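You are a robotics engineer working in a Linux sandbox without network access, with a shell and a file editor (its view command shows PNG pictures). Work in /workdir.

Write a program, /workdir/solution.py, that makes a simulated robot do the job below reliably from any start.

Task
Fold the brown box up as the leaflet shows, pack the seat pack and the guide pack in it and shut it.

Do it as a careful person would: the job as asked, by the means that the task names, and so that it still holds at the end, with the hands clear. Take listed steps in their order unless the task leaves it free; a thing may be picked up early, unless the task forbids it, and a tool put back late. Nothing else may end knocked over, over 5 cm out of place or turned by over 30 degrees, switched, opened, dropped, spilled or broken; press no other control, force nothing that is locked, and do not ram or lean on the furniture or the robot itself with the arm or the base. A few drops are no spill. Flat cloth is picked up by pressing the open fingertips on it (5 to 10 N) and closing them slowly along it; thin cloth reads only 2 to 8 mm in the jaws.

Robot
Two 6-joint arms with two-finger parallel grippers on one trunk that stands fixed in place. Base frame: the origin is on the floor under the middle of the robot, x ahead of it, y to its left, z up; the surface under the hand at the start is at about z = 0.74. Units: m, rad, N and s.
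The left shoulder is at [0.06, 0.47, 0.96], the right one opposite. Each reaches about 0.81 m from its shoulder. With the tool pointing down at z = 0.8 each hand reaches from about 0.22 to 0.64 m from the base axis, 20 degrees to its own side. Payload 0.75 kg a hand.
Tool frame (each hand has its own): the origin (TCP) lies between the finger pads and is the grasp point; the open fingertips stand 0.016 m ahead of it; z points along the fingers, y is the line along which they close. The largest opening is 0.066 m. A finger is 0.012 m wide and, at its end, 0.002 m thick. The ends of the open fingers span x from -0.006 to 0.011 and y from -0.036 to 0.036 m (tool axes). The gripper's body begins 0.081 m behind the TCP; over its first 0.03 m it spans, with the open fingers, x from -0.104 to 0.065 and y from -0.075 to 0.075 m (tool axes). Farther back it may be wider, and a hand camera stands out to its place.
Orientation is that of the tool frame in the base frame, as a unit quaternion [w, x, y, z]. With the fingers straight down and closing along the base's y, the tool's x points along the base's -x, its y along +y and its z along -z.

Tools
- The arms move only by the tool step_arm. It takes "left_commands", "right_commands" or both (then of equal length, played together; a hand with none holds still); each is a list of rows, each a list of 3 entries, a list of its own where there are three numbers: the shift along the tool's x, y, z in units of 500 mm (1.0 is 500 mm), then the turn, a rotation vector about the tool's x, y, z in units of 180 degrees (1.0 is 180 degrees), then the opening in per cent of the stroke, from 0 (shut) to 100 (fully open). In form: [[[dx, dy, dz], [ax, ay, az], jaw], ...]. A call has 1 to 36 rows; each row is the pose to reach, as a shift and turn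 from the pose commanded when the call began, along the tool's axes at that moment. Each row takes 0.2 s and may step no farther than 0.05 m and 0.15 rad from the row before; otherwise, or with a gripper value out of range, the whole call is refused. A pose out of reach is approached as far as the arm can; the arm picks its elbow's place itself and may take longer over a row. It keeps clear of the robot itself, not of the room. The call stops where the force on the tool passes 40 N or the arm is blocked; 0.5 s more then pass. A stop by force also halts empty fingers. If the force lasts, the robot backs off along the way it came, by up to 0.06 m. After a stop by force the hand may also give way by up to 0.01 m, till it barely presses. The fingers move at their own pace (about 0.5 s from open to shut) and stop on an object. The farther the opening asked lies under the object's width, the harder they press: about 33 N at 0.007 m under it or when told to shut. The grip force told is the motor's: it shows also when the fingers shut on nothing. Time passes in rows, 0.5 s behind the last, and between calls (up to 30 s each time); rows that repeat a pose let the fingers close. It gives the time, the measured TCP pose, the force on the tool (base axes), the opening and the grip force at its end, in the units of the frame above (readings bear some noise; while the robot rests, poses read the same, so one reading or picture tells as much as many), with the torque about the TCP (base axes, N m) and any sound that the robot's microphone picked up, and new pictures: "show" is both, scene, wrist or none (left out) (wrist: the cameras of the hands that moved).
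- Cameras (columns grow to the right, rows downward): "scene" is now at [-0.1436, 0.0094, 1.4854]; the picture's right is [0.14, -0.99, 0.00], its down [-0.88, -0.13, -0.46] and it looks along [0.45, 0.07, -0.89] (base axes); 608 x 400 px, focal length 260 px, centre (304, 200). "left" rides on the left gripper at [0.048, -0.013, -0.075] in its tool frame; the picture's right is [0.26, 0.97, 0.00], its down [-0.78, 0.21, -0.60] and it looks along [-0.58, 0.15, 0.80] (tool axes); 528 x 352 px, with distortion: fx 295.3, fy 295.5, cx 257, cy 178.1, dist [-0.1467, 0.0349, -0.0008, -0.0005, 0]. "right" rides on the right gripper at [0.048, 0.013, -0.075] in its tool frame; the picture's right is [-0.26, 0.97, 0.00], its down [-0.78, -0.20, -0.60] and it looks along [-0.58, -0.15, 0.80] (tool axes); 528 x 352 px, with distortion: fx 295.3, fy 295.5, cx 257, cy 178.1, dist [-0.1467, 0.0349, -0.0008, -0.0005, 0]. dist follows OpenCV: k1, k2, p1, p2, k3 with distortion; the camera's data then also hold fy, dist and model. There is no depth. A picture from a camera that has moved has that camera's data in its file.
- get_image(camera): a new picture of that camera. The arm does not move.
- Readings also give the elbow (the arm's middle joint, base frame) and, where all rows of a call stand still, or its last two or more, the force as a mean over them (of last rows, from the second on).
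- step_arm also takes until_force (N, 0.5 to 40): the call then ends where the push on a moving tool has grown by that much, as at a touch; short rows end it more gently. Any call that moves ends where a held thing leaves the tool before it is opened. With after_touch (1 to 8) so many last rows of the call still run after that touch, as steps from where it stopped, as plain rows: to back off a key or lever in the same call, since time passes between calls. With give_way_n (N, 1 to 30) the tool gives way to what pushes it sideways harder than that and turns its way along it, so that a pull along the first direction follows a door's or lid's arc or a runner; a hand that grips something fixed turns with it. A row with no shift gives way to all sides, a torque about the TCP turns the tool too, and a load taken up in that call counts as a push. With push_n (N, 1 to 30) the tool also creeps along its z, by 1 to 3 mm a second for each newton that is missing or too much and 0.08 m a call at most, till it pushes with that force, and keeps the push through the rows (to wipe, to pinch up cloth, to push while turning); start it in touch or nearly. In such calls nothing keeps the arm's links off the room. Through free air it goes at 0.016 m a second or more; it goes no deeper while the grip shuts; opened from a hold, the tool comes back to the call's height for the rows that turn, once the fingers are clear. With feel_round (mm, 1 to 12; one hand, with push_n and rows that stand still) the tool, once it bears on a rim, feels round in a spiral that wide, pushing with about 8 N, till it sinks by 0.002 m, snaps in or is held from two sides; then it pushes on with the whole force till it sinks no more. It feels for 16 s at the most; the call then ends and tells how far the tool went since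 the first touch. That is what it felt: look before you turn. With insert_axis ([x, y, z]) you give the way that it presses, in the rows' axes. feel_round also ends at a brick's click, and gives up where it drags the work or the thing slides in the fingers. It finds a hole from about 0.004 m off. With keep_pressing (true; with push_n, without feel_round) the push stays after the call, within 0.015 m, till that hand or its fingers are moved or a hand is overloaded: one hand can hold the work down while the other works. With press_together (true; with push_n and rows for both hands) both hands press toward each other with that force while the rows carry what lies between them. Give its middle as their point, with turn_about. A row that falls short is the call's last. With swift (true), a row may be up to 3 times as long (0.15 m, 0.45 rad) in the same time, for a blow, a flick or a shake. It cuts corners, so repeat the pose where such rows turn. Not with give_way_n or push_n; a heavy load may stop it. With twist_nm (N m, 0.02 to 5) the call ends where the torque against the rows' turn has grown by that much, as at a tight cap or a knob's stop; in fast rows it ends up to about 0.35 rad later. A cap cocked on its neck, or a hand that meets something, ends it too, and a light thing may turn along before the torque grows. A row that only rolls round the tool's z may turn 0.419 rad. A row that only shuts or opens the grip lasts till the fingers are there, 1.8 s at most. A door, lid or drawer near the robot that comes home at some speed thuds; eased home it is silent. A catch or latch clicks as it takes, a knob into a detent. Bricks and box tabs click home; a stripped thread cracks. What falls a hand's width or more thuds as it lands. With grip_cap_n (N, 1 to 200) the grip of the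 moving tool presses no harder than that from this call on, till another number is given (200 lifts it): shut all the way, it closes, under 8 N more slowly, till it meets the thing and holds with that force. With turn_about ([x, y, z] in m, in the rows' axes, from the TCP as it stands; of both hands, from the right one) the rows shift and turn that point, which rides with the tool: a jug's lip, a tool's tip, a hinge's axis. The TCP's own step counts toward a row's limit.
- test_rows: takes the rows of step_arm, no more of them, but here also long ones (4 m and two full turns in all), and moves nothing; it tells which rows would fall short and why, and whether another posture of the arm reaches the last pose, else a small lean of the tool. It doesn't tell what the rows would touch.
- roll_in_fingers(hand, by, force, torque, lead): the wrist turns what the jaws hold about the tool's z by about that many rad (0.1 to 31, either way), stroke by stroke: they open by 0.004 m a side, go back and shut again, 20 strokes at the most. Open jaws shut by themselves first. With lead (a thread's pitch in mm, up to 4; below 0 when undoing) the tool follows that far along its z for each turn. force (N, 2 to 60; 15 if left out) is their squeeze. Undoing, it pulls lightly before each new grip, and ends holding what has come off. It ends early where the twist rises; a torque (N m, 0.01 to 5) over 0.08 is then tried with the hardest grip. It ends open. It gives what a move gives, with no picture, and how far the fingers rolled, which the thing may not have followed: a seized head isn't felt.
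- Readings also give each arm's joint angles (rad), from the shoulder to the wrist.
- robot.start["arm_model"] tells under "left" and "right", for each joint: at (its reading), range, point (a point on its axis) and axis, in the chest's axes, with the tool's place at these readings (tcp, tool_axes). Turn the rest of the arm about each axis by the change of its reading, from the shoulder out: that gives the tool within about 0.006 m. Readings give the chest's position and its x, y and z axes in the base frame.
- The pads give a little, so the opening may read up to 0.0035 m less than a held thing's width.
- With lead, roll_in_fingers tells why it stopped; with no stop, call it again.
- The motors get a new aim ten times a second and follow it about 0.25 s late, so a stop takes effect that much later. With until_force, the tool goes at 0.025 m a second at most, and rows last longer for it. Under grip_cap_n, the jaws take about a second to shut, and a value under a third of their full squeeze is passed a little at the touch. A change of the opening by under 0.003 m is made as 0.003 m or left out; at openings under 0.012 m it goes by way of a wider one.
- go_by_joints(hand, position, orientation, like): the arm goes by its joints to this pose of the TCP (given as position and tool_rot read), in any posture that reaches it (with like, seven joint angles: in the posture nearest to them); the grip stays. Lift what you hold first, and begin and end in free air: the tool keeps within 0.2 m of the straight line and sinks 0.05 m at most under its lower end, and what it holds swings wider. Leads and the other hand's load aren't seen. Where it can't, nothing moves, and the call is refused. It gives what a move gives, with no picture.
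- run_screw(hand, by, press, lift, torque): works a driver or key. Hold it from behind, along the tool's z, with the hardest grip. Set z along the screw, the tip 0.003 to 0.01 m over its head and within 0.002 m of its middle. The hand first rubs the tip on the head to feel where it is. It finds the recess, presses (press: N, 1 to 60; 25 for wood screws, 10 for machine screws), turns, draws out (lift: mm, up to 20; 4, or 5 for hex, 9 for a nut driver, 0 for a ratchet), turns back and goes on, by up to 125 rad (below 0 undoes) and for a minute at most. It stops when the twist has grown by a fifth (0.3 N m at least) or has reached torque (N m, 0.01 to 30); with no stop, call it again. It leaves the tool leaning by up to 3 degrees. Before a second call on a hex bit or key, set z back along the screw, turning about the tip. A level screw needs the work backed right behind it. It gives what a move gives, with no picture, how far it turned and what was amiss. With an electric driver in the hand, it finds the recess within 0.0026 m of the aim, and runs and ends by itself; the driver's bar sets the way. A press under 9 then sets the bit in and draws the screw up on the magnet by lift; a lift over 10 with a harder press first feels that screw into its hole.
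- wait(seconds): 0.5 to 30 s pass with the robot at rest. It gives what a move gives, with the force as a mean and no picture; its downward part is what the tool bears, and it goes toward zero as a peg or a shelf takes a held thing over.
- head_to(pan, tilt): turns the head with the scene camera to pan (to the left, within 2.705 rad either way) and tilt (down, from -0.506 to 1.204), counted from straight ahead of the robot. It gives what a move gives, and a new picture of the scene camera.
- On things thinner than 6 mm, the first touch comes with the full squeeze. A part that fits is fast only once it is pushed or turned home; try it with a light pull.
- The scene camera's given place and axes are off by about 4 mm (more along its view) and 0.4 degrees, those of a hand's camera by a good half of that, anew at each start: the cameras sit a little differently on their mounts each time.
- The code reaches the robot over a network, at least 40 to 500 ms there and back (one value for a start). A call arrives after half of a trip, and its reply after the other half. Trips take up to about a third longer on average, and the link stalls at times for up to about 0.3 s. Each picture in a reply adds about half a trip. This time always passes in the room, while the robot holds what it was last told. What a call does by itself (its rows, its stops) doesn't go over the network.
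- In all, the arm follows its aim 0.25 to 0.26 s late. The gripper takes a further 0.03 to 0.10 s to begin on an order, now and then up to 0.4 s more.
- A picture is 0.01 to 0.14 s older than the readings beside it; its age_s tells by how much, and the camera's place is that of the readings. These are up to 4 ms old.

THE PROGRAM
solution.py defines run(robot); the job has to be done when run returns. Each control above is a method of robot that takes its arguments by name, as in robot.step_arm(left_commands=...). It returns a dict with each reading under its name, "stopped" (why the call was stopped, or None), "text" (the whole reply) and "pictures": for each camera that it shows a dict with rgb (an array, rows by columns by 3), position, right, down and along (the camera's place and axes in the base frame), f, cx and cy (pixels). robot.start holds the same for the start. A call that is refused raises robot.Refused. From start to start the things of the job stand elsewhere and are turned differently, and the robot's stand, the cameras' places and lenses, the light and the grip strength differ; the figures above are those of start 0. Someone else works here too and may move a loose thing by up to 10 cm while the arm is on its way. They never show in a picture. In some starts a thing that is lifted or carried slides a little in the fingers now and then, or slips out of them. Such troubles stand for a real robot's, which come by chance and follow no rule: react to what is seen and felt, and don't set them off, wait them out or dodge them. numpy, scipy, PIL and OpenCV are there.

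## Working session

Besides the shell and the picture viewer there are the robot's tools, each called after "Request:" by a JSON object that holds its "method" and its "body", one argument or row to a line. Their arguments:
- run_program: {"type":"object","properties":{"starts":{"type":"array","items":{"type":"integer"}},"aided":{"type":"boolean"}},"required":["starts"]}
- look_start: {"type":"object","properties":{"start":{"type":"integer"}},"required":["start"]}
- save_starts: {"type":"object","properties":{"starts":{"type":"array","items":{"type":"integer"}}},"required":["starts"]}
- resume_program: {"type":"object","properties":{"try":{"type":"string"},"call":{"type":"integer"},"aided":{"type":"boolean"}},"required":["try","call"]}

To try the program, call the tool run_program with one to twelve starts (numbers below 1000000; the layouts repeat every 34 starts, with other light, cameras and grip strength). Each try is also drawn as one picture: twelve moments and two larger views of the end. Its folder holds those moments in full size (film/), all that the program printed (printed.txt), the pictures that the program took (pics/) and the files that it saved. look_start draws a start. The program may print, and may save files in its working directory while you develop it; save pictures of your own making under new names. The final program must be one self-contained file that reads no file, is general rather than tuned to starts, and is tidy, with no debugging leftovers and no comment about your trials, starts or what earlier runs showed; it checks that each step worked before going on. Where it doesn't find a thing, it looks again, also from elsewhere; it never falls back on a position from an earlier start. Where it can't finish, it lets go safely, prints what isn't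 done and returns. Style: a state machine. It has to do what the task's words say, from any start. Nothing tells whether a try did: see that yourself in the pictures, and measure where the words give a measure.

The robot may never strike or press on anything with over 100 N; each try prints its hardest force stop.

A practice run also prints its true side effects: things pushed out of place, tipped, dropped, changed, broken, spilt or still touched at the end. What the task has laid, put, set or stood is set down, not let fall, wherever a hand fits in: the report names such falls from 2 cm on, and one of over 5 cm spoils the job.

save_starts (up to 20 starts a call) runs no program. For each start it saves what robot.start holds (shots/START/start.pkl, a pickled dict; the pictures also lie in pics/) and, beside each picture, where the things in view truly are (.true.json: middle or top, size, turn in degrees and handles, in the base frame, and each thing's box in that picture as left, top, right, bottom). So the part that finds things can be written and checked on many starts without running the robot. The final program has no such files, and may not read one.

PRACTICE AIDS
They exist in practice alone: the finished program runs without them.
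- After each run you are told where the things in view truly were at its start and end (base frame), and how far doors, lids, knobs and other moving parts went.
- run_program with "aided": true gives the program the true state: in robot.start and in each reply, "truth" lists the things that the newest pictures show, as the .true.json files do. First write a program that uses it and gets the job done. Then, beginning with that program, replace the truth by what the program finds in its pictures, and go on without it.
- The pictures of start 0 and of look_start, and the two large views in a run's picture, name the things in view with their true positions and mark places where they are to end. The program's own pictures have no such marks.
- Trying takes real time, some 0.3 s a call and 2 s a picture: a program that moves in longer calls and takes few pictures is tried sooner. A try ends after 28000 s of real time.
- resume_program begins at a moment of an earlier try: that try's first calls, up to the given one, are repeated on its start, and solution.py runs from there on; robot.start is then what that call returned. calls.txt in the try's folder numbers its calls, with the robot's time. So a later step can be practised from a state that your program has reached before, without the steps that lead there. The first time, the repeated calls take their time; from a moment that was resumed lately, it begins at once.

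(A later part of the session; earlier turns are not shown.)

```bash
cd /workdir; cat dev/lib1.py; cat dev/ops.py
```

```text
import re
KP=np.array([135.,215.,220.,30.,68.,20.])
PRESS=np.array([1,.2,.5,1,1,1])
TIP=np.array([0.003,0,0.0172])
def rv(R): return cv2.Rodrigues(R)[0].ravel()
def ex(v): return cv2.Rodrigues(np.array(v,float))[0]
class Short(Exception): pass
def six(F): return np.r_[F,np.zeros(6-len(F))]
class Arm:
    def __init__(s,start,h):
        s.h=h; s.K=Kin(start,h); s.dq=np.zeros(6); s.read(start); s.cmd=(s.p,s.R); s.jaw=100.
        s.lo=np.radians([-.25,.0,-.2,-.3,-.3,-.4]); s.hi=np.radians([.25,.5,.8,.3,.35,.4]); s.side=np.zeros(6); s.goal=s.q; s.F=np.zeros(3)
    def read(s,r):
        h=s.h; s.p=np.array(r[h+'_position']); s.R=qR(r[h+'_tool_rot']); s.width=r[h+'_width']; s.grip=r[h+'_gripper_force']
        q=np.array(r[h+'_joint angles'])[IDX]; p,R,J,_=s.K.fk(q)
        W=np.r_[[1/1e-4]*3,[1/1.5e-3]*3]; A=np.vstack([J*W[:,None],np.eye(6)/1e-3])
        s.q=q+np.linalg.lstsq(A,np.r_[W*np.r_[s.p-p,rv(s.R@R.T)],np.zeros(6)],rcond=None)[0]
    def pose(s,q=None):
        """true pose, origin at the middle of the fingertips"""
        p,R,_,_=s.K.fk((s.q if q is None else q)+s.dq); return p+R@TIP,R
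    def solve(s,p,R,q=None):
        q,e=s.K.ik(p-R@TIP,R,None if q is None else q+s.dq); return q-s.dq,e
    def ease(s,p,R,far=1.12):
        """lean the hand toward its shoulder till the wrist is in easy reach"""
        for i in range(60):
            w=p-R@(TIP+s.K.hand)-s.K.o
            if s.solve(p,R)[0][1]<far and np.linalg.norm(w)<.58: break
            R=ex(unit(np.cross(R[:,2],w))*.015)@R
        return R
    def band(s,q):
        """middle and half width of the lag that friction and sag leave in each joint"""
        hi=s.hi.copy(); hi[1]+=0.077*(s.K.l1*np.sin(q[1]+s.K.bend)+s.K.l2*np.sin(q[1]+q[2])); return (s.lo+hi)/2,(hi-s.lo)/2
    def lag(s): return s.q-s.K.ik(*s.cmd,s.q)[0]
    def force(s):
        """force that the tip exerts, from the joint lag beyond mid-friction"""
        p,R,J,_=s.K.fk(s.q+s.dq); Jt=J[:3]+np.cross(J[3:].T,R@TIP).T
        mid,half=s.band(s.q); e=s.lag()-mid; w=1/(half*KP)
        return np.linalg.lstsq(Jt.T*w[:,None],-e*KP*w,rcond=None)[0]
class Rig:
    def __init__(s,robot):
        s.r=Log(robot); s.last=robot.start; s.arm={h:Arm(robot.start,h) for h in HANDS}; s.truth={}; s.heard=[]; s.take(robot.start)
    def take(s,r):
        s.heard+=[l for l in r.get('text','').split('\n') if re.search('sound|heard|click|microph|thud',l)]
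        if 'left_position' in r:
            s.last=r
            for a in s.arm.values(): a.read(r)
        s.truth={t['name'].replace('brown box ',''):t for t in r.get('truth',[])}
        return r
    def go(s,h,p,R,seed=None):
        a=s.arm[h]; q,e=a.solve(p,R,seed)
        if e>1e-3: raise Short('unreachable %s %.3f'%(h,e))
        pc,Rc,_,_=a.K.fk(q-a.band(q)[0]); like=np.insert(q,2,0.)
        for i in range(3):
            r=s.take(s.r.go_by_joints(hand=h,position=pc.tolist(),orientation=Rq(Rc),like=like.tolist()))
            if not r['stopped']: break
            print('go stopped',r['stopped'])
            if 'left the tool' not in r['stopped']: a.cmd=(a.p,a.R); a.goal=a.q; a.F=np.zeros(3); raise Short(r['stopped'])
        a.cmd=(pc,Rc); a.goal=q; a.side=np.zeros(6); a.F=np.zeros(3)
    def play(s,paths,learn=False,**k):
        """paths: hand -> list of (p,R,jaw,F): true tip pose, opening in per cent, force to exert"""
        n=max(len(v) for v in paths.values()); C={}
        for h,P in paths.items():
            a=s.arm[h]; q=a.q if learn or not a.F.any() else a.goal; out=[]; q0=a.q
            for p,R,jaw,F in list(P)+[P[-1]]*(n-len(P)):
                q2,e=a.solve(p,R,q)
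                if e>1e-3: raise Short('unreachable %s %.3f q %s p %s row %d'%(h,e,q2.round(2),p.round(3),len(out)))
                a.side=np.clip((q2-q)/np.radians(0.3),-1,1)*PRESS if F[2]<-7 else np.clip(a.side+(q2-q)/np.radians(0.12),-1,1); q=q2
                pt,Rt,J,_=a.K.fk(q+a.dq); Jt=J[:3]+np.cross(J[3:].T,Rt@TIP).T
                mid,half=a.band(q); qc=q-mid+a.side*half+np.vstack([Jt,J[3:]]).T@six(F)/KP
                out.append((*a.K.fk(qc)[:2],jaw))
            a.goal=q; a.F=six(F); C[h]=(out,q-q0)
        rows={h:[] for h in C}; prev={h:(*s.arm[h].cmd,s.arm[h].jaw) for h in C}
        for i in range(n):
            m=max(int(max(np.linalg.norm(C[h][0][i][0]-prev[h][0])/0.049,np.linalg.norm(rv(C[h][0][i][1]@prev[h][1].T))/0.148))+1 for h in C)
            for h in C:
                (p0,R0,j0),(p,R,j)=prev[h],C[h][0][i]
                rows[h]+=[(p0+(p-p0)*t/m,ex(rv(R@R0.T)*t/m)@R0,j) for t in range(1,m+1)]; prev[h]=(p,R,j)
        for o in HANDS:
            if o not in rows and s.arm[o].F.any(): rows[o]=[(*s.arm[o].cmd,s.arm[o].jaw)]*len(rows[h])
        i=0; again=0
        while i<len(rows[h]):
            kw=dict(k); n=min(36,len(rows[h])-i)
            for o in rows:
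                a=s.arm[o]; p0,R0=a.cmd; P=rows[o][i:i+n]
                if o not in C and not again: continue
                kw[o+'_commands']=[[(R0.T@(p-p0)/0.5).tolist(),(rv(R0.T@R)/np.pi).tolist(),float(j)] for p,R,j in P]
                a.cmd=P[-1][:2]; a.jaw=P[-1][2]
            r=s.take(s.r.step_arm(**kw)); i+=n
            if r['stopped'] or 'out of reach' in r['text']:
                for o in (HANDS if r['stopped'] else C): a=s.arm[o]; a.cmd=(a.p,a.R)
                m=re.search(r'in row (\d+).*left the tool',r['stopped'] or '')
                if m and again<4:
                    again+=1; i=max(i-n,i-n+int(m[1])-2); print('left',end=' ')
                    for o in rows: p,R,j=rows[o][i]; p0,R0=s.arm[o].cmd; rows[o].insert(i,((p+p0)/2,ex(rv(R@R0.T)/2)@R0,j))
                    continue
                for o in (HANDS if r['stopped'] else C): a=s.arm[o]; a.goal=a.q; a.F=np.zeros(6); a.side=np.zeros(6)
                raise Short(str(r['stopped'])+' '+' '.join(l for l in r['text'].split('\n') if 'out of reach' in l))
        if learn:
            for h in C:
                a=s.arm[h]; e=a.lag()
                for j in range(6):
                    if abs(C[h][1][j])>np.radians(.6) and abs(a.side[j])==1 and a.side[j]*C[h][1][j]>0 and (j not in(3,5) or abs(a.q[4])>.5):
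                        b=a.lo if a.side[j]>0 else a.hi; mid,half=a.band(a.q); b[j]+=0.3*np.clip(e[j]-mid[j]+a.side[j]*half[j],-.005,.005)
        return r
    def track(s,h,rows,off,chunk=3,gain=.7,lim=.02,**k):
        '''play the rows a few at a time; off, the lead over them, takes up what the tip lags'''
        for i in range(0,len(rows),chunk):
            P=rows[i:i+chunk]; s.play({h:[(p+off,R,j,F) for p,R,j,F in P]},**k)
            off+=gain*(P[-1][0]-s.arm[h].pose()[0]); off*=min(1,lim/(np.linalg.norm(off)+1e-9))
    def line(s,h,p,R=None,jaw=None,F=(0,0,0),step=0.02,turn=0.1,start=None,hold=0):
        a=s.arm[h]; p0,R0,j0,F0=start or (*a.pose(a.goal),a.jaw,a.F)
        p=np.array(p,float); R=R0 if R is None else R; jaw=j0 if jaw is None else jaw; F=six(F); F0=six(F0)
        w=rv(R@R0.T); n=max(1,int(np.ceil(max(np.linalg.norm(p-p0)/step,np.linalg.norm(w)/turn,np.linalg.norm(F-F0)/4))))
        return [(p0+(p-p0)*i/n,ex(w*i/n)@R0,jaw,F0+(F-F0)*i/n) for i in list(range(1,n+1))+[n]*hold]
    def move(s,h,p,R=None,jaw=None,F=(0,0,0),step=0.02,turn=0.1,learn=False,hold=0,**k):
        return s.play({h:s.line(h,p,R,jaw,F,step,turn,hold=hold)},learn=learn,**k)
    def swing(s,h,p,R,jaw=None,start=None):
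        a=s.arm[h]; q0=a.solve(*start[:2])[0] if start else a.goal; q1,e=a.solve(p,R)
        if e>1e-3: raise Short('unreachable %s %.3f'%(h,e))
        n=int(max(np.abs(q1-q0).max()/.12,np.linalg.norm(p-a.pose(q0)[0])/.035))+1
        return [(*a.pose(q0+(q1-q0)*i/n),a.jaw if jaw is None else jaw,np.zeros(3)) for i in range(1,n+1)]
    def travel(s,h,p,R,jaw=None,up=.83,out=.13,**k):
        """up, out to the hand's own side, turn there, and back in"""
        a=s.arm[h]; p0,R0=a.pose(a.goal); sg=1 if h=='left' else -1
        hi=lambda x:np.array([x[0],x[1],max(x[2],up)]); rows=s.line(h,hi(p0),R0)
        if np.abs(a.solve(p,R)[0]-a.goal)[3:].max()>.5:
            far=lambda x:np.array([x[0],sg*max(sg*x[1],out+.05),max(x[2],up+.04)])
            rows+=s.line(h,far(p0),R0,start=rows[-1],step=.035); rows+=s.swing(h,far(p),R,jaw,start=rows[-1])
        rows+=s.line(h,hi(p),R,jaw,start=rows[-1],step=.035); rows+=s.line(h,p,R,jaw,start=rows[-1])
        return s.play({h:rows},**k)
    def look(s,cam): return s.take(s.r.get_image(camera=cam))['pictures'][cam]
    def wait(s,t): s.take(s.r.wait(seconds=t))
def lean(az,tilt,roll):
    """fingers pointing down and by tilt toward azimuth az; roll: azimuth of the tool's -x when upright"""
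    a=np.radians(az); return ex(np.radians(tilt)*np.array([np.sin(a),-np.cos(a),0]))@Rz(roll)@DOWN
Z=np.array([0,0,1.]); DRY=False
def sd(a): return np.sin(np.radians(a))
def cd(a): return np.cos(np.radians(a))
class Pinch:
    """one hand: inner fingertip on the parent panel, outer finger lifts the panel"""
    def __init__(s,b,panel,t,W,flip,psi):
        par,piv,ax,_=PANELS[panel]; R,o=b.frame(par); s.ax=R@ax; s.O=o+R@(piv+abs(ax)*t*1e-3); s.S=np.cross(Z,s.ax); s.W=W; s.psi=psi
        s.R0=ex(np.radians(psi)*np.cross(Z,R@abs(ax)))@frame(-Z,flip*(R@abs(ax)))
    def inner(s,d,th): return np.array([-d,1.0+2*sd(max(th,0))+5.5*abs(sd(s.psi))*cd(th)])
    def edge(s,a): return np.array([s.W*cd(a)+1.5*sd(a),s.W*sd(a)-1.5*cd(a)])
    def c(s,a,d,th): return (s.edge(a)-s.inner(d,th))@[-sd(th),cd(th)]
    def width(s,a,d,th):
        I=s.inner(d,th); e=np.array([cd(th),sd(th)]); n=np.array([sd(a),-cd(a)])
        if a-th<85: return (s.edge(a)-I)@e-0.079*max(s.c(a,d,th),0)
        return (1.5-n@I)/(n@e)
    def row(s,d,th,w,lead=0,N=0,up=0,f=0):
        M=s.inner(d,th)+w/2*np.array([cd(th),sd(th)])
        return s.O+(s.S*M[0]+Z*(M[1]+up))*1e-3,ex(s.ax*np.radians(th))@s.R0,float(np.clip((w-2-lead)/.66,0,100)),np.r_[-Z*N-s.S*f,np.cross(-s.S*w/2e3*cd(th),-Z*N)]
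def stage(g,h,panel,t,W,flip,psi,a0,target,thmax=36,hold=0,N=17,f=7,gap=5,cap=10.5,verbose=False):
    A=g.arm[h]; P=Pinch(upd(g),panel,t,W,flip,psi); th0=-1.8 if a0<10 else -1
    d=min(68-gap-P.edge(a0)[0],W-2); w0=P.width(a0,d,th0); wo=min(68,P.edge(a0)[0]+d+gap+2)
    if a0>5: f,cap=4,8
    p,R,j,_=P.row(d,th0,wo)
    g.travel(h,p+Z*max(.012,W*sd(a0)*1e-3+.008),R,j,up=.81,learn=True,grip_cap_n=cap)
    rows=g.line(h,p,R,j,step=.005)+[P.row(d,th0,wo,0,N*k) for k in (.3,.6,1,1)]; g.play({h:rows})
    if verbose: say(g,'down d %.1f'%d,[h])
    P.O+=Z*(A.pose()[0]-p)[2]
    lead=lambda th,a:float(np.clip((60-(a-th))/3,1,16)); push=lambda th,a:min(f,max(4,f-(th-10)/2.5))*float(np.clip((45-(a-th))/20,0,1))
    l,f0=lead(th0,a0),push(th0,a0)
    g.play({h:[P.row(d,th0,w,l*k,N,0,f0*m) for w,k,m in ((wo-3,0,0),(w0,0,0),(w0,.3,.3),(w0,1,.6),(w0,1,1),(w0,1,1),(w0,1,1))]})
    if verbose: say(g,'closed w0 %.1f'%w0,[h])
    path=[(th0,w0,a0)]; c0=P.c(a0,d,th0); a=a0
    for th in np.linspace(th0,thmax,19)[1:]:
        aa=np.arange(a,th+90,.25); a=aa[np.argmin([abs(P.c(x,d,th)-c0) for x in aa])]; path.append((th,P.width(a,d,th),a))
        if a>=target: break
    n=len(path)
    if a-th>36 and a<target: path+=[(th,P.width(x,d,th),x) for x in np.linspace(a,target,int((target-a)/5)+2)[1:]]
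    rows=[P.row(d,th,w,lead(th,a),N,0,push(th,a)) for th,w,a in path]
    for i,k,c in ((0,8,cap),(8,n,8),(n,len(rows),13)):
        if rows[i:k]:
            g.play({h:rows[i:k]},grip_cap_n=c)
            if verbose: say(g,'  th %.0f w %.1f a %.0f'%path[:k][-1],[h])
    if hold: g.wait(hold)
    say(g,'%s d %.0f th %.0f w %.1f a %.0f'%(panel,d,*path[-1]),[h])
    th=path[-1][0]; w=A.width*1e3+2
    g.play({h:[P.row(d,th,x,0,N*.6) for x in np.linspace(w,68,int((68-w)/4)+2)[1:]]+[P.row(d,th,68,0,N*k,up) for k,up in ((.6,0),(.3,0),(0,3),(0,12),(0,30),(0,50))]}); say(g,'  released',[h])
def fold(g,h,panel,t,W,flip,psi,rest,top,hold,**k):
    for i in range(6):
        a0=upd(g).ang[panel]
        if a0>rest: return True
        try: stage(g,h,panel,t,W,flip,psi,a0,top if a0>45 else 115,hold=hold if a0>45 else 0,**k)
        except Short as e:
            print(e); A=g.arm[h]; g.move(h,A.pose()[0]+Z*.004,jaw=100,hold=3); g.move(h,A.pose()[0]+Z*.05)
def sgn(g,h): return 1 if (h=='left')==(abs(g.box.yaw)<90) else -1
def hold(g,h,u,v,tilt=28,N=18,panel='base',look=False):
    """both open fingertips press on the floor of the box; the hand leans toward its own side"""
    b=upd(g); s=sgn(g,h); A=g.arm[h]; R=b.R@Rx(-s*tilt)@Rz(-90*s if look else 90*s)@DOWN; p=b.at(u,v,1+5.7*sd(tilt))
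    g.travel(h,p+Z*.012,R,100,learn=True)
    rows=g.line(h,p,R,step=.005); rows+=g.line(h,p,R,F=-Z*N,start=rows[-1],hold=1); g.play({h:rows})
def lift(g,h,dz=.07):
    A=g.arm[h]; p,R=A.pose(); rows=g.line(h,p,R); rows+=g.line(h,p+Z*.01,R,start=rows[-1],step=.005); rows+=g.line(h,p+Z*dz,R,start=rows[-1]); g.play({h:rows})
def drag(g,h,x,y,yaw,N=10):
    b=upd(g); A=g.arm[h]; p,R=A.pose(); T=Rz(yaw-b.yaw); p2=np.array([x,y,b.z])+T@(p-b.at(0,0)); R2=T@R; off=np.zeros(3); w=np.zeros(3)
    for i in range(3):
        g.move(h,p2+off,ex(w)@R2,F=-Z*N,step=.008,turn=.04,hold=1); e=p2-A.pose()[0]; e[2]=0; er=rv(R2@A.pose()[1].T)*Z
        if np.linalg.norm(e)<.004 and abs(er[2])<.02: break
        off+=e; w+=er
    g.move(h,*A.pose(),F=-Z*N,hold=1)
    if DRY: g.box.x,g.box.y,g.box.yaw=x,y,yaw
def turn(g,h,panel,at,zdir,xdir,top,hold,back,pose={},clear=.035,jaw=45,verbose=False):
    """grip a panel by its faces and swing it about its crease"""
    b=upd(g); a0=b.ang[panel]; A=g.arm[h]; b2=b.bent(pose)
    def row(a,j,off=0,b=b2):
        c=b.bent({panel:a}); R=c.frame(panel)[0]@Rl; return c.at(*at,0,panel)-R[:,2]*off,R,j,np.zeros(3)
    for sg in (1,-1):
        Rl=frame(zdir,np.array(xdir)*sg); Q=np.array([A.solve(*row(a,0)[:2])[0] for a in np.linspace(a0,top,12)])
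        if abs(Q[:,5]).max()<3 and abs(np.diff(Q[:,5])).max()<1: break
    p,R,_,_=row(a0,jaw,clear,b); g.travel(h,p,R,jaw,learn=True,grip_cap_n=25)
    rows=g.line(h,*row(a0,jaw,0,b)[:3],step=.008)+[row(a0,0,0,b)]*6; g.play({h:rows}); say(g,'gripped %s %d'%(panel,sg),[h])
    E=np.linspace(a0,top,int((top-a0)/7)+2)
    for part in (np.array_split(E,3) if verbose else [E]):
        g.play({h:[row(a,0) for a in part]+[row(part[-1],0)]}); say(g,' %s %.0f'%(panel,part[-1]),[h])
    g.wait(hold)
    g.play({h:[row(a,0) for a in np.linspace(top,back,int((top-back)/7)+2)[1:]]+[row(back,jaw*.7)]*3+[row(back,jaw*.7,o) for o in (.01,.02,.035,.05)]}); say(g,'  off',[h])
    if DRY: g.box.ang[panel]=back
def ear(g,h,name,top=147,hold=10,**k):
    s=1 if name[-1]=='+' else -1; f=1 if name[0]=='f' else -1; side='side'+name[-1]
    turn(g,h,name,(s*108.5,f*100),(-s,0,0),(0,f,0),top,hold,85,{side:min(84,g.box.ang[side])},**k)
def reach_out(R,n,depth):
    """how far the shut fingers stand out from their tip toward -n, within depth above the tip"""
    m=0
    for a,b in (((-5.5,2,0),(-20.5,23,-48)),((5.5,2,0),(14.5,23,-48))):
        for sg in (1,-1):
            A=R@(np.array(a)*[1,sg,1]); B=R@(np.array(b)*[1,sg,1]); k=np.clip((depth-A[2])/(B[2]-A[2]),0,1)
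            m=max(m,-n@A,-n@(A+(B-A)*k))
    return m
O3=np.zeros(3)
def grab(g,h,panel,at,zdir,xdir,jaw=45,clear=.04,signs=(1,-1)):
    b=upd(g); A=g.arm[h]; p=b.at(*at,0,panel); best=None
    for sg in signs:
        R=b.frame(panel)[0]@frame(zdir,np.array(xdir)*sg); q=A.solve(p,R)[0]
        if best is None or abs(q[5])<best[0]: best=(abs(q[5]),R)
    R=best[1]; g.travel(h,p-R[:,2]*clear,R,jaw,learn=True,grip_cap_n=25)
    g.play({h:g.line(h,p,R,jaw,step=.008)+[(p,R,0,O3)]*6}); say(g,'gripped '+panel,[h]); return p,R
def letgo(g,h,jaw=35,clear=.05):
    p,R=g.arm[h].pose(g.arm[h].goal); g.play({h:[(p,R,jaw,O3)]*3+[(p-R[:,2]*clear*k,R,jaw,O3) for k in (.2,.4,.7,1)]})
def carry(g,h,x,y,yaw,v=-25,s=-1):
    p,R=grab(g,h,'side'+'-+'[s>0],(s*107,v),(-s,0,0),(0,1,0)); b=upd(g); T=Rz(yaw-b.yaw)
    g.move(h,np.array([x,y,b.z])+T@(p-b.at(0,0)),T@R,step=.012,turn=.06,hold=1); letgo(g,h)
    if DRY: g.box.x,g.box.y,g.box.yaw=x,y,yaw
    say(g,'carried',[h])
def tipup(g,h,s,f,top,hold):
    p,R=grab(g,h,'side'+'-+'[s>0],(s*99,f*46),(-s,0,0),(0,f,0),signs=(1,)); b=upd(g); O=b.at(0,f*71.6); ax=b.R@[-f,0,0]
    def row(a): T=ex(ax*np.radians(a)); return O+T@(p-O)+Z*min(.004,a*3e-4),T@R,0,O3
    E=np.linspace(0,top,int(top/5)+1); g.play({h:[row(a) for a in E]}); say(g,'tipped',[h]); g.wait(hold)
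    g.play({h:[row(a) for a in E[::-1]]}); letgo(g,h); say(g,'back',[h])
    if DRY: g.box.ang['front' if f>0 else 'back']=25
def v2(a): return np.array([cd(a),sd(a)])
def roll(g,h,u=-30,err=(0,0),push=6,skip=0):
    b=upd(g); A=g.arm[h]; k0=[b.ang[n] for n in ('front','top','inner')]; a0=sum(k0); T=('front','top','inner')
    def pose(M,ln,psi,w,F):
        M=M+v2(90-ln)*5.5*sd(psi)+err; return b.at(u,71.6+M[0],M[1]),b.R@Rx(-ln)@Ry(-psi)@DOWN,float(np.clip((w-2)/.66,0,100)),b.R@np.r_[0,F]
    def row(f,t,i,out=0,up=0):
        al=f+t+i; E=43*v2(f)+6.8*v2(f+t)+40*v2(al)+1.5*v2(al-90); e=v2(-40); I=E-8*v2(max(al,75))+e*np.interp(al,[120,170],[2,0]); w=np.interp(al,[30,90,140],[18,44,44])
        return pose(I+e*w/2+[out,up],40,0,w,v2(al+90)*np.interp(al,[a0,a0+40,110,150],[0,2.3,2.5,4.5])*(out==0))
    def curl(ln,w,z,lead,fv,fz): return pose(np.array([1.5,z])-v2(-ln)*w/2,ln,np.interp(ln,[0,30],[30,0]),w-lead,[-fv,-fz])
    if not skip: g.travel(h,*row(*k0,14,30)[:3],learn=True,grip_cap_n=200); g.play({h:g.line(h,*row(*k0,14)[:3],step=.01)+[row(*k0,o) for o in (10,6,3,0)]}); say(g,'at edge',[h])
    off=np.zeros(3); K=np.array([k0,(52,9,7),(76,8,7),(89,12,9),(90,38,12)])
    for k0,k1 in zip(K,K[1:] if not skip else []):
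        n=int(abs((k1-k0)/[3,6,6]).max())+1
        g.track(h,[row(*k) for k in np.linspace(k0,k1,n+1)[1:]],off,3); print('   want',b.loc(row(*k1)[0]).round(1)[1:],(b.R.T@off*1e3).round()[1:],end=' '); say(g,' roll %d %d %d'%tuple(k1),[h],T)
    K=np.array([(40,46,37,0,4,4),(40,48,25,0,push,5),(30,39,25,0,push,5),(19,30,26,1,push,5),(9,18.5,26,2,push,4),(0,10,26,1,2,3)])
    K=K[max(0,skip-1):]
    for k0,k1 in zip(K,K[1:]):
        g.play({h:[curl(*k) for k in np.linspace(k0,k1,5)[1:]]}); print('   want',b.loc(curl(*k1)[0]).round(1)[1:],end=' '); say(g,' curl %d %d'%tuple(k1[:2]),[h],T)
def latch(g,h,o,v=64.5):
    A=g.arm[h]; T=('front','top','inner'); g.move(h,*A.pose(),0,F=-Z*3,hold=3,grip_cap_n=12); say(g,'shut',[h],T); lift(g,o,.06); b=upd(g)
    R=b.R@Ry(6)@Rx(25)@Rz(-65)@DOWN; p=b.at(55,v,47.5); q=g.arm[o].pose(g.arm[o].goal)[0]
    rows=g.line(o,b.at(55,-15,70),R,0); rows+=g.line(o,p+Z*.01,R,start=rows[-1]); g.play({o:rows},grip_cap_n=10)
    off=np.zeros(3); g.track(o,[(p+Z*.005,R,0,O3)]*4,off,2); say(g,'above',[o],T); off[2]=0
    for N in (0,8,15,20): g.move(o,p+off,R,F=-Z*N,hold=1); say(g,'press %d'%N,HANDS,T)
    for cap in (10,8,6,4): g.move(h,*A.pose(A.goal),0,F=-Z*3,hold=4,grip_cap_n=cap); say(g,'cap %d'%cap,HANDS,T)
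    g.move(h,*A.pose(A.goal),30,hold=4); say(g,'open',HANDS,T)
    g.move(o,p+Z*.02,R); g.move(o,b.at(55,-40,100),R); letgo(g,h,50); say(g,'off',[h],T)
def peek(g,h,eye,target,down=(0,0,-1)):
    b=upd(g); e=b.at(*eye); p,R=cam_pose(h,e,b.at(*target)-e,b.R@np.array(down,float)); g.travel(h,p+R@TIP,R,100,up=.8); return g.look(h)
def clamp(g,h,u,psi=0,N=0):
    """grip the double front wall from above"""
    b=upd(g); R=b.R@Ry(-psi)@DOWN; p=b.at(u,68.2,22+5.5*sd(abs(psi))); g.travel(h,p-R[:,2]*.04,R,50,learn=True,grip_cap_n=200)
    rows=g.line(h,p,R,50,step=.008)+[(p,R,0,O3)]*5
    if N: rows+=[(p,R,0,-Z*N)]*2
    g.play({h:rows}); say(g,'clamped',[h]); return p,R
def backup(g,h,top=88,hold=10,to=None):
    p,R=clamp(g,h,0); b=upd(g); O=b.at(0,-71.6); ax=b.R@[1,0,0]
    if to:
        T=Rz(to[2]-b.yaw); p=np.array([to[0],to[1],b.z])+T@(p-b.at(0,0)); R=T@R; g.move(h,p,R,step=.012,turn=.06,hold=1); b=Box(*to); O=b.at(0,-71.6); ax=b.R@[1,0,0]; say(g,'carried',[h])
        if DRY: g.box.x,g.box.y,g.box.yaw=to
    def row(a): T=ex(ax*np.radians(a)); return O+T@(p-O),T@R,0,-Z*min(3,a/15)
    E=np.linspace(0,top,int(top/5)+1)
    for part in np.array_split(E,3): g.play({h:[row(a) for a in part]+[row(part[-1])]}); say(g,'tipped %d'%part[-1],[h])
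    g.wait(hold); g.play({h:[row(a) for a in E[::-1]]}); say(g,'back',[h]); letgo(g,h,50); say(g,'off',[h])
    if DRY: g.box.ang.update(back=38,lid=-6)
def crease(g,h,panel,at,beta,zdir,xdir,top,hold,back,lid,jaw=45,cap=25,clear=.095):
    """grip a panel of the raised lid by its faces and swing it; beta(a): swivel of the hand on the panel; lid(a): angle of the back wall"""
    b=upd(g); a0=b.ang[panel]; A=g.arm[h]; l0=g.l0=b.ang['back']
    def row(a,j,off=0,l=None,be=None):
        c=b.bent({panel:a,'back':lid(a) if l is None else l}); R=c.frame(panel)[0]@Rz(beta(a) if be is None else be)@frame(zdir,xdir); return c.at(*at,0,panel)-R[:,2]*off,R,j,O3
    g.travel(h,*row(a0,jaw,clear,l0)[:3],learn=True,grip_cap_n=cap)
    g.play({h:g.line(h,*row(a0,jaw,0,l0)[:3],step=.012)+[row(a0,0,0,l0)]*6}); say(g,'gripped '+panel,[h])
    E=np.linspace(a0,top,int((top-a0)/6)+2)
    for part in np.array_split(E,3): g.play({h:[row(a,0) for a in part]+[row(part[-1],0)]}); say(g,' %s %.0f'%(panel,part[-1]),[h])
    g.wait(hold); n=int((top-back)/7)+2; be=beta(top)
    g.play({h:[row(a,0,0,l,be) for a,l in zip(np.linspace(top,back,n),np.linspace(lid(top),l0,n))]+[row(back,jaw*.7,0,l0,be)]*3+[row(back,jaw*.7,o,l0,be) for o in np.linspace(0,clear,7)[1:]]}); say(g,'  off',[h])
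    if DRY: g.box.ang[panel]=back
def wing(g,h,s,top=146,hold=10,back=87): crease(g,h,'wing'+'-+'[s>0],(s*103,-219),lambda a:s*24,(0,1,0),(-1,0,0),top,hold,back,lambda a:np.interp(a,[0,40],[g.l0,60 if s>0 else 45]))
def flap(g,h,top=144,hold=10,back=86): crease(g,h,'flap',(0,-267),lambda a:0,(0,1,0),(-1,0,0),top,hold,back,lambda a:np.interp(a,[0,top],[g.l0,14]),clear=.05)
def steer(g,h,x,y,yaw):
    b=upd(g); p,R=g.arm[h].pose(g.arm[h].goal); T=Rz(yaw-b.yaw); g.move(h,np.array([x,y,b.z])+T@(p-b.at(0,0)),T@R,step=.012,turn=.06); g.move(h,*g.arm[h].pose(g.arm[h].goal),F=-Z*6,hold=1)
    if DRY: g.box.x,g.box.y,g.box.yaw=x,y,yaw
    g.look('scene'); say(g,'steered',[h])
def shoe(g,h,N=12,tilt=45,v=68.5,top=45.5):
    """open fingertips press on the top of the front wall; their upper edges make a ramp for the flap"""
    b=upd(g); R=b.R@Rx(-tilt)@Rz(-90)@DOWN; p=b.at(0,v-5.5*cd(tilt),top+5.5*sd(tilt))
    g.travel(h,p+Z*.012,R,100,learn=True,grip_cap_n=200); off=np.zeros(3); g.track(h,[(p+Z*.004,R,100,O3)]*4,off,2); off[2]=0
    rows=g.line(h,p+off,R,step=.005); rows+=g.line(h,p+off,R,F=-Z*N,start=rows[-1],hold=1); g.play({h:rows}); say(g,'shoe',[h])
def lidrow(b,back,lid,s=115,F=O3,out=0,jaw=100):
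    c=b.bent({'back':back,'lid':lid}); pitch=np.interp(back+lid,[20,60,90,180],[22,15,15,55]); R=b.R@Rx(90-pitch)@Rz(90)@DOWN
    n=c.frame('lid')[0][:,2]; return c.at(0,-114.5-s,-1.5-5.5*abs(n@R[:,0]),'lid')-R[:,2]*out,R,jaw,F
```

```bash
cd /workdir; cat dev/lib0.py dev/exp.py dev/mk.sh dev/dry.py
```

```text
import numpy as np, cv2, time, json, pickle, os
from scipy.spatial.transform import Rotation as Rot
def qR(q): return Rot.from_quat([q[1],q[2],q[3],q[0]]).as_matrix()
def Rq(R):
    q=Rot.from_matrix(R).as_quat(); return [float(q[3]),float(q[0]),float(q[1]),float(q[2])]
def unit(v):
    v=np.array(v,float); return v/np.linalg.norm(v)
def frame(z,x):
    z=unit(z); x=np.array(x,float); x=unit(x-z*(x@z)); return np.column_stack([x,np.cross(z,x),z])
CAM={'left':(np.array([0.048,-0.013,-0.075]),np.array([[0.26,0.97,0.0],[-0.78,0.21,-0.60],[-0.58,0.15,0.80]])),
     'right':(np.array([0.048,0.013,-0.075]),np.array([[-0.26,0.97,0.0],[-0.78,-0.20,-0.60],[-0.58,-0.15,0.80]]))}
def cam_pose(hand,pos,along,down):
    along=unit(along); down=np.array(down,float); down=unit(down-along*(down@along)); right=np.cross(down,along)
    W=np.array([right,down,along])
    R=W.T@CAM[hand][1]
    u,s,vt=np.linalg.svd(R); R=u@vt
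    return np.array(pos)-R@CAM[hand][0],R
HANDS=('left','right')
class Log:
    """wraps the robot: records calls and replies"""
    def __init__(s,robot):
        s.robot=robot; s.start=robot.start; s.Refused=robot.Refused; s.f=open('log.pkl','wb'); s.n=0; s.tag=''
        pickle.dump(('start',{},robot.start,''),s.f); s.f.flush()
    def __getattr__(s,name):
        fn=getattr(s.robot,name)
        def call(**k):
            r=fn(**k); s.n+=1
            pickle.dump((name,k,r,s.tag),s.f); s.f.flush()
            return r
        return call
class Bot:
    def __init__(s,robot):
        s.r=Log(robot); s.last=robot.start
        s.cmd={h:s.meas(h) for h in HANDS}; s.jaw={h:100. for h in HANDS}
    def meas(s,h): return np.array(s.last[h+'_position']),qR(s.last[h+'_tool_rot'])
    def go(s,h,p,R,**k):
        s.last=s.r.go_by_joints(hand=h,position=[float(v) for v in p],orientation=Rq(R),**k); s.cmd[h]=(np.array(p,float),R); return s.last
    def rows(s,paths,**k):
        """paths: hand -> list of (p,R,jaw), absolute, one per row"""
        n=max(len(v) for v in paths.values())
        for a in range(0,n,36):
            kw=dict(k); new={}
            for h,P in paths.items():
                P=(list(P)+[P[-1]]*(n-len(P)))[a:a+36]
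                p0,R0=s.cmd[h]
                kw[h+'_commands']=[[(R0.T@(p-p0)/0.5).tolist(),(Rot.from_matrix(R0.T@R).as_rotvec()/np.pi).tolist(),float(j)] for p,R,j in P]
                new[h]=P[-1]
            s.last=s.r.step_arm(**kw)
            for h,(p,R,j) in new.items(): s.cmd[h]=(np.array(p,float),R); s.jaw[h]=j
            if s.last['stopped']: print('STOP',s.last['stopped']); break
        return s.last
    def line(s,h,p,R=None,jaw=None,step=0.03,turn=0.12,start=None):
        p0,R0,j0=start or (*s.cmd[h],s.jaw[h])
        p=np.array(p,float); R=R0 if R is None else R; jaw=j0 if jaw is None else jaw
        rv=Rot.from_matrix(R0.T@R).as_rotvec()
        n=max(1,int(np.ceil(max(np.linalg.norm(p-p0)/step,np.linalg.norm(rv)/turn))))
        return [(p0+(p-p0)*i/n,R0@Rot.from_rotvec(rv*i/n).as_matrix(),j0+(jaw-j0)*i/n) for i in range(1,n+1)]
    def move(s,h,p,R=None,jaw=None,step=0.03,turn=0.12,**k):
        return s.rows({h:s.line(h,p,R,jaw,step,turn)},**k)
    def rep(s,h,tag=''):
        p,R=s.meas(h); pc,Rc=s.cmd[h]
        print(tag,h,'t',s.last['time_s'],'p',p.round(4),'meas-cmd mm',((p-pc)*1e3).round(1),'deg',np.degrees(Rot.from_matrix(R@Rc.T).as_rotvec()).round(1),'F',s.last[h+'_contact_force'],'M',s.last[h+'_moment'],'w',s.last[h+'_width'])
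def Rz(a): return Rot.from_euler('z',a,degrees=True).as_matrix()
def Rx(a): return Rot.from_euler('x',a,degrees=True).as_matrix()
def Ry(a): return Rot.from_euler('y',a,degrees=True).as_matrix()
DOWN=frame([0,0,-1],[-1,0,0])
np.set_printoptions(suppress=True,linewidth=200)
IDX=[0,1,3,4,5,6]
def wrap(a): return (a+np.pi)%(2*np.pi)-np.pi
class Kin:
    def __init__(s,start,h):
        m=start['arm_model'][h]; o=np.array(start['chest position']); A=np.array(start['chest axes']).T
        s.at=np.array(m['at'])[IDX]; s.lim=np.array(m['range'])[IDX]
        s.pt=np.array(m['point'])[IDX]@A.T+o; s.ax=np.array([unit(a) for a in np.array(m['axis'])[IDX]@A.T])
        s.tcp=A@m['tcp']+o; u,_,vt=np.linalg.svd(A@np.array(m['tool_axes']).T); s.R=u@vt
        p,R,J,P=s.fk(np.zeros(6)); A=J[3:].T; up=A[0]*np.sign(A[0][2])
        s.B=frame(up,np.cross(A[1],up)); s.sg=np.sign([A[0]@up,1,A[2]@A[1],A[3]@up,A[4]@A[1],A[5]@up])
        s.o=P[1]; s.hand=R.T@(p-P[4]); s.R0=s.B.T@R; e=s.B.T@(P[2]-P[1])
        s.l1=np.linalg.norm(e); s.bend=np.arctan2(e[0],e[2]); s.l2=np.linalg.norm(P[4]-P[2])
    def fk(s,q):
        R=np.eye(3); t=np.zeros(3); P=[];A=[]
        for j in range(6):
            p=R@s.pt[j]+t; a=R@s.ax[j]; P.append(p);A.append(a)
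            Rj=cv2.Rodrigues(a*(q[j]-s.at[j]))[0]; R=Rj@R; t=Rj@(t-p)+p
        p=R@s.tcp+t; P=np.array(P);A=np.array(A)
        return p,R@s.R,np.vstack([np.cross(A,p-P).T,A.T]),P
    def sols(s,p,R):
        w=s.B.T@(p-R@s.hand-s.o); r=np.hypot(w[0],w[1]); d=np.hypot(r,w[2]); miss=max(0,d-s.l1-s.l2); d-=miss
        a=np.arctan2(w[1],w[0]); t=np.arctan2(r,w[2])
        u=t-np.arccos(np.clip((s.l1**2+d*d-s.l2**2)/(2*s.l1*d),-1,1)); f=t+np.arccos(np.clip((s.l2**2+d*d-s.l1**2)/(2*s.l2*d),-1,1))
        M=cv2.Rodrigues(np.array([0,-f,0]))[0]@cv2.Rodrigues(np.array([0,0,-a]))[0]@s.B.T@R@s.R0.T
        b=np.arccos(np.clip(M[2,2],-1,1)); x=np.arctan2(M[1,2],M[0,2]); y=np.arctan2(M[2,1],-M[2,0])
        return [wrap(np.array([a,u-s.bend,f-u+s.bend,x+k,b*(-1 if k else 1),y+k]))*s.sg for k in (0,np.pi)],miss
    def ik(s,p,R,q):
        S,miss=s.sols(p,R); q=min(S,key=lambda c:np.abs(wrap(c-q)).sum()) if q is not None else min(S,key=lambda c:abs(c[3])+9*(abs(c[5])>3))
        return q,miss+0.2*np.maximum(np.maximum(s.lim[:,0]-q,q-s.lim[:,1]),0).sum()
def quiet():
    import sys
    sys.stdout.flush(); sys.stdout=open('out.txt','w',buffering=1)
import re
KEEP=('cmd','goal','side','F','lo','hi','jaw','dq')
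def setup(robot,start=17):
    quiet(); g=Rig(robot); cal=CAL
    for h in HANDS: g.arm[h].dq=np.array(cal[h][:6])
    g.box=None; g.said={}
    if STATE:
        n,arms,ang=pickle.loads(STATE); g.r.n=n
        for h in HANDS: g.arm[h].__dict__.update(arms[h])
        g.box=Box(0,0,0,ang)
    f=open('states.pkl','wb')
    def keep():
        upd(g); pickle.dump((g.r.n,{h:{k:getattr(a,k) for k in KEEP} for h,a in g.arm.items()},g.box.ang),f); f.flush()
    for name in ('go','play','look','wait'):
        def w(*a,_f=getattr(g,name),**k):
            try: return _f(*a,**k)
            finally: keep()
        setattr(g,name,w)
    upd(g)
    if not STATE:
        for h,y in (('left',.25),('right',-.25)): g.go(h,np.array([.36,y,.97]),DOWN)
    return g
def upd(g):
    if 'brown box' in g.truth: g.box=truth_box(g.truth,g.box)
    return g.box
def say(g,tag,hs=HANDS,angs=None):
    b=upd(g); g.r.tag=tag; t=''
    for h in hs:
        a=g.arm[h]; t+=' %s%s F%s'%(h[0],b.loc(a.pose()[0]).round(1),(b.R.T@a.force()).round().astype(int))+(' w%.1f g%.0f'%(a.width*1e3,a.grip) if a.jaw<100 and a.width>.001 else '')+' |%d|'%np.linalg.norm(g.last[h+'_contact_force'])
    tilt=g.truth.get('brown box',{}).get('tilt',-1)
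    print(g.r.n,tag,re.sub(r' +',' ',t).replace('[ ','['),'box %.0f %.0f %.1f'%(b.x*1e3,b.y*1e3,b.yaw)+(' tilt%d'%tilt if tilt else ''),' '.join('%s %.0f'%(k,v) for k,v in b.ang.items() if abs(v-g.said.get(k,0))>1 or k in (angs or ())),*g.heard); g.heard.clear()
    g.said.update({k:v for k,v in b.ang.items() if abs(v-g.said.get(k,0))>1})
#!/bin/bash
# mk.sh experiment.py start [run call]
cd /workdir; cat dev/lib0.py dev/lib1.py dev/model.py dev/exp.py dev/ops.py > solution.py
python3 - "$@" >> solution.py <<'PY'
import pickle,sys
a=sys.argv; c=pickle.load(open('dev/cal%s.pkl'%(a[2] if len(a)>2 else 17),'rb')); print('CAL=',{h:v.round(5).tolist() for h,v in c.items()})
st=None
if len(a)>4:
    f=open('runs/%s/states.pkl'%a[3],'rb')
    while True:
        s=pickle.load(f)
        if s[0]==int(a[4]): st=pickle.dumps(s); break
print('STATE=',st)
PY
cat $1 >> solution.py; python3 -m py_compile solution.py && echo ok
"""dry.py [RUN CALL]: kinematic dry run of solution.py"""
import sys,os,pickle,traceback,io; sys.path.insert(0,'/workdir/dev')
a=sys.argv[1:]; os.makedirs('/tmp/dry',exist_ok=True); os.chdir('/tmp/dry')
G={}; exec(compile(open('/workdir/solution.py').read(),'/workdir/solution.py','exec'),G); G['quiet']=lambda:None
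globals().update({k:v for k,v in G.items() if k in('np','Kin','qR','Rq','ex','rv','IDX','HANDS')})
def loadlog(d):
    out=[]
    with open(d+'/log.pkl','rb') as f:
        while True:
            try: out.append(pickle.load(f))
            except EOFError: return out
L=loadlog('/workdir/runs/'+a[0]); S=[]
f=open('/workdir/runs/%s/states.pkl'%a[0],'rb')
try:
    while True: S.append(pickle.load(f)[0])
except EOFError: pass
k=int(a[1])-(S[-1]-(len(L)-1)); st=dict(L[0][2])
for e in L[1:k+1]: st.update({x:v for x,v in e[2].items() if x!='truth' or v})
from scipy.optimize import nnls
PLATE=G['cuboid']((0.0,0.187),(-.6,.6),(.775,.833))
def dist(A,B):
    D=(A[:,None]-B[None]).reshape(-1,3)*1e3; x,_=nnls(np.vstack([D.T,np.full(len(D),1e3)]),[0,0,0,1e3],maxiter=2000); return float(np.linalg.norm(D.T@x/x.sum()))
class Fake:
    class Refused(Exception): pass
    def __init__(s):
        s.gap={}; s.g=None; s.start=st; s.K={h:Kin(st,h) for h in HANDS}; s.q={h:np.array(st[h+'_joint angles'])[IDX] for h in HANDS}; s.w={h:st[h+'_width'] for h in HANDS}; s.cmd={h:s.K[h].fk(s.q[h])[:2] for h in HANDS}; s.t=0; s.lo={h:np.full(6,9.) for h in HANDS}; s.hi={h:np.full(6,-9.) for h in HANDS}; s.q5={h:9 for h in HANDS}
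        if G.get('STATE'):
            for h in HANDS: s.cmd[h]=pickle.loads(G['STATE'])[1][h]['cmd']
    def rep(s):
        r=dict(st); r['stopped']=None; r['text']=''; r['time_s']=s.t; r['pictures']={c:None for c in('scene','left','right')}
        for h in HANDS:
            q=s.q[h]+G['Arm'](st,h).band(s.q[h])[0]; p,R,_,_=s.K[h].fk(q); r[h+'_position']=p; r[h+'_tool_rot']=Rq(R); r[h+'_joint angles']=np.insert(q,2,0); r[h+'_width']=s.w[h]
        return r
    def check(s,Q):
        H={}
        for h in HANDS:
            p,R,_,P=s.K[h].fk(Q[h]+G['CAL'][h][:6]); p=p+R@G['TIP']; H[h]={k:v@R.T+p for k,v in G['hand_parts'](h,s.w[h]).items()}
        def note(k,d):
            if d<s.gap.get(k,(15,))[0]: s.gap[k]=(round(d,1),round(s.t))
        def near(a,b): return (np.maximum(a.min(0)-b.max(0),b.min(0)-a.max(0))<.015).all()
        for h in HANDS:
            for k,a in H[h].items():
                if k[0]!='f': note(h[0]+'.'+k+'/table',(a[:,2].min()-.74)*1e3)
                for n,b in [('plate',PLATE)]+(list(s.g.box.slabs().items()) if s.g and s.h==h else [])+(list(H['right'].items()) if h=='left' else []):
                    if near(a,b): note(h[0]+'.'+k+'/'+n,dist(a,b))
    def step_arm(s,**k):
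        T={h:[] for h in HANDS}
        for h in HANDS:
            if h+'_commands' in k:
                p0,R0=s.cmd[h]
                for d,w,j in k[h+'_commands']:
                    s.cmd[h]=(p0+R0@np.array(d)*.5,R0@ex(np.array(w)*np.pi)); q,e=s.K[h].ik(*s.cmd[h],s.q[h])
                    if abs(q-s.q[h]).max()>.6: print('JUMP',h,(q-s.q[h]).round(2))
                    T[h].append(q); s.q[h]=q; s.w[h]=j*.00066; s.lo[h]=np.minimum(s.lo[h],q); s.hi[h]=np.maximum(s.hi[h],q); s.q5[h]=min(s.q5[h],abs(q[4]))
                n=len(k[h+'_commands'])
        for i in range(0,n):
            s.check({h:(T[h][i] if T[h] else s.q[h]) for h in HANDS})
        s.t+=n*.2+.7; return s.rep()
    def go_by_joints(s,hand,position,orientation,like=None):
        s.cmd[hand]=(np.array(position),qR(orientation)); s.q[hand]=s.K[hand].ik(*s.cmd[hand],np.array(like)[IDX])[0]; s.t+=3; return s.rep()
    def get_image(s,camera): return s.rep()
    def wait(s,seconds): s.t+=seconds; return s.rep()
F=Fake()
if '-v' not in a: G['say']=lambda g,tag,*x,**k:None
G['DRY']=True
_t=G['Rig'].travel
def trav(g,h,*a,**k):
    F.g,F.h=g,h
    try: return _t(g,h,*a,**k)
    finally: F.g=None
G['Rig'].travel=trav
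def upd(g):
    if g.box is None or not hasattr(g,'dry'):
        g.dry=1; g.box=G['truth_box']({t['name'].replace('brown box ',''):t for t in st['truth']},g.box)
    return g.box
G['upd']=upd
try: G['run'](F)
except Exception: print(''.join(traceback.format_exc().splitlines(True)[-12:]))
print('time %.0f'%F.t,'gaps',{k:(float(a),b) for k,(a,b) in F.gap.items()})
for h in HANDS: print(h,'lo',F.lo[h].round(2),'hi',F.hi[h].round(2),'min|q5| %.2f'%F.q5[h])
```

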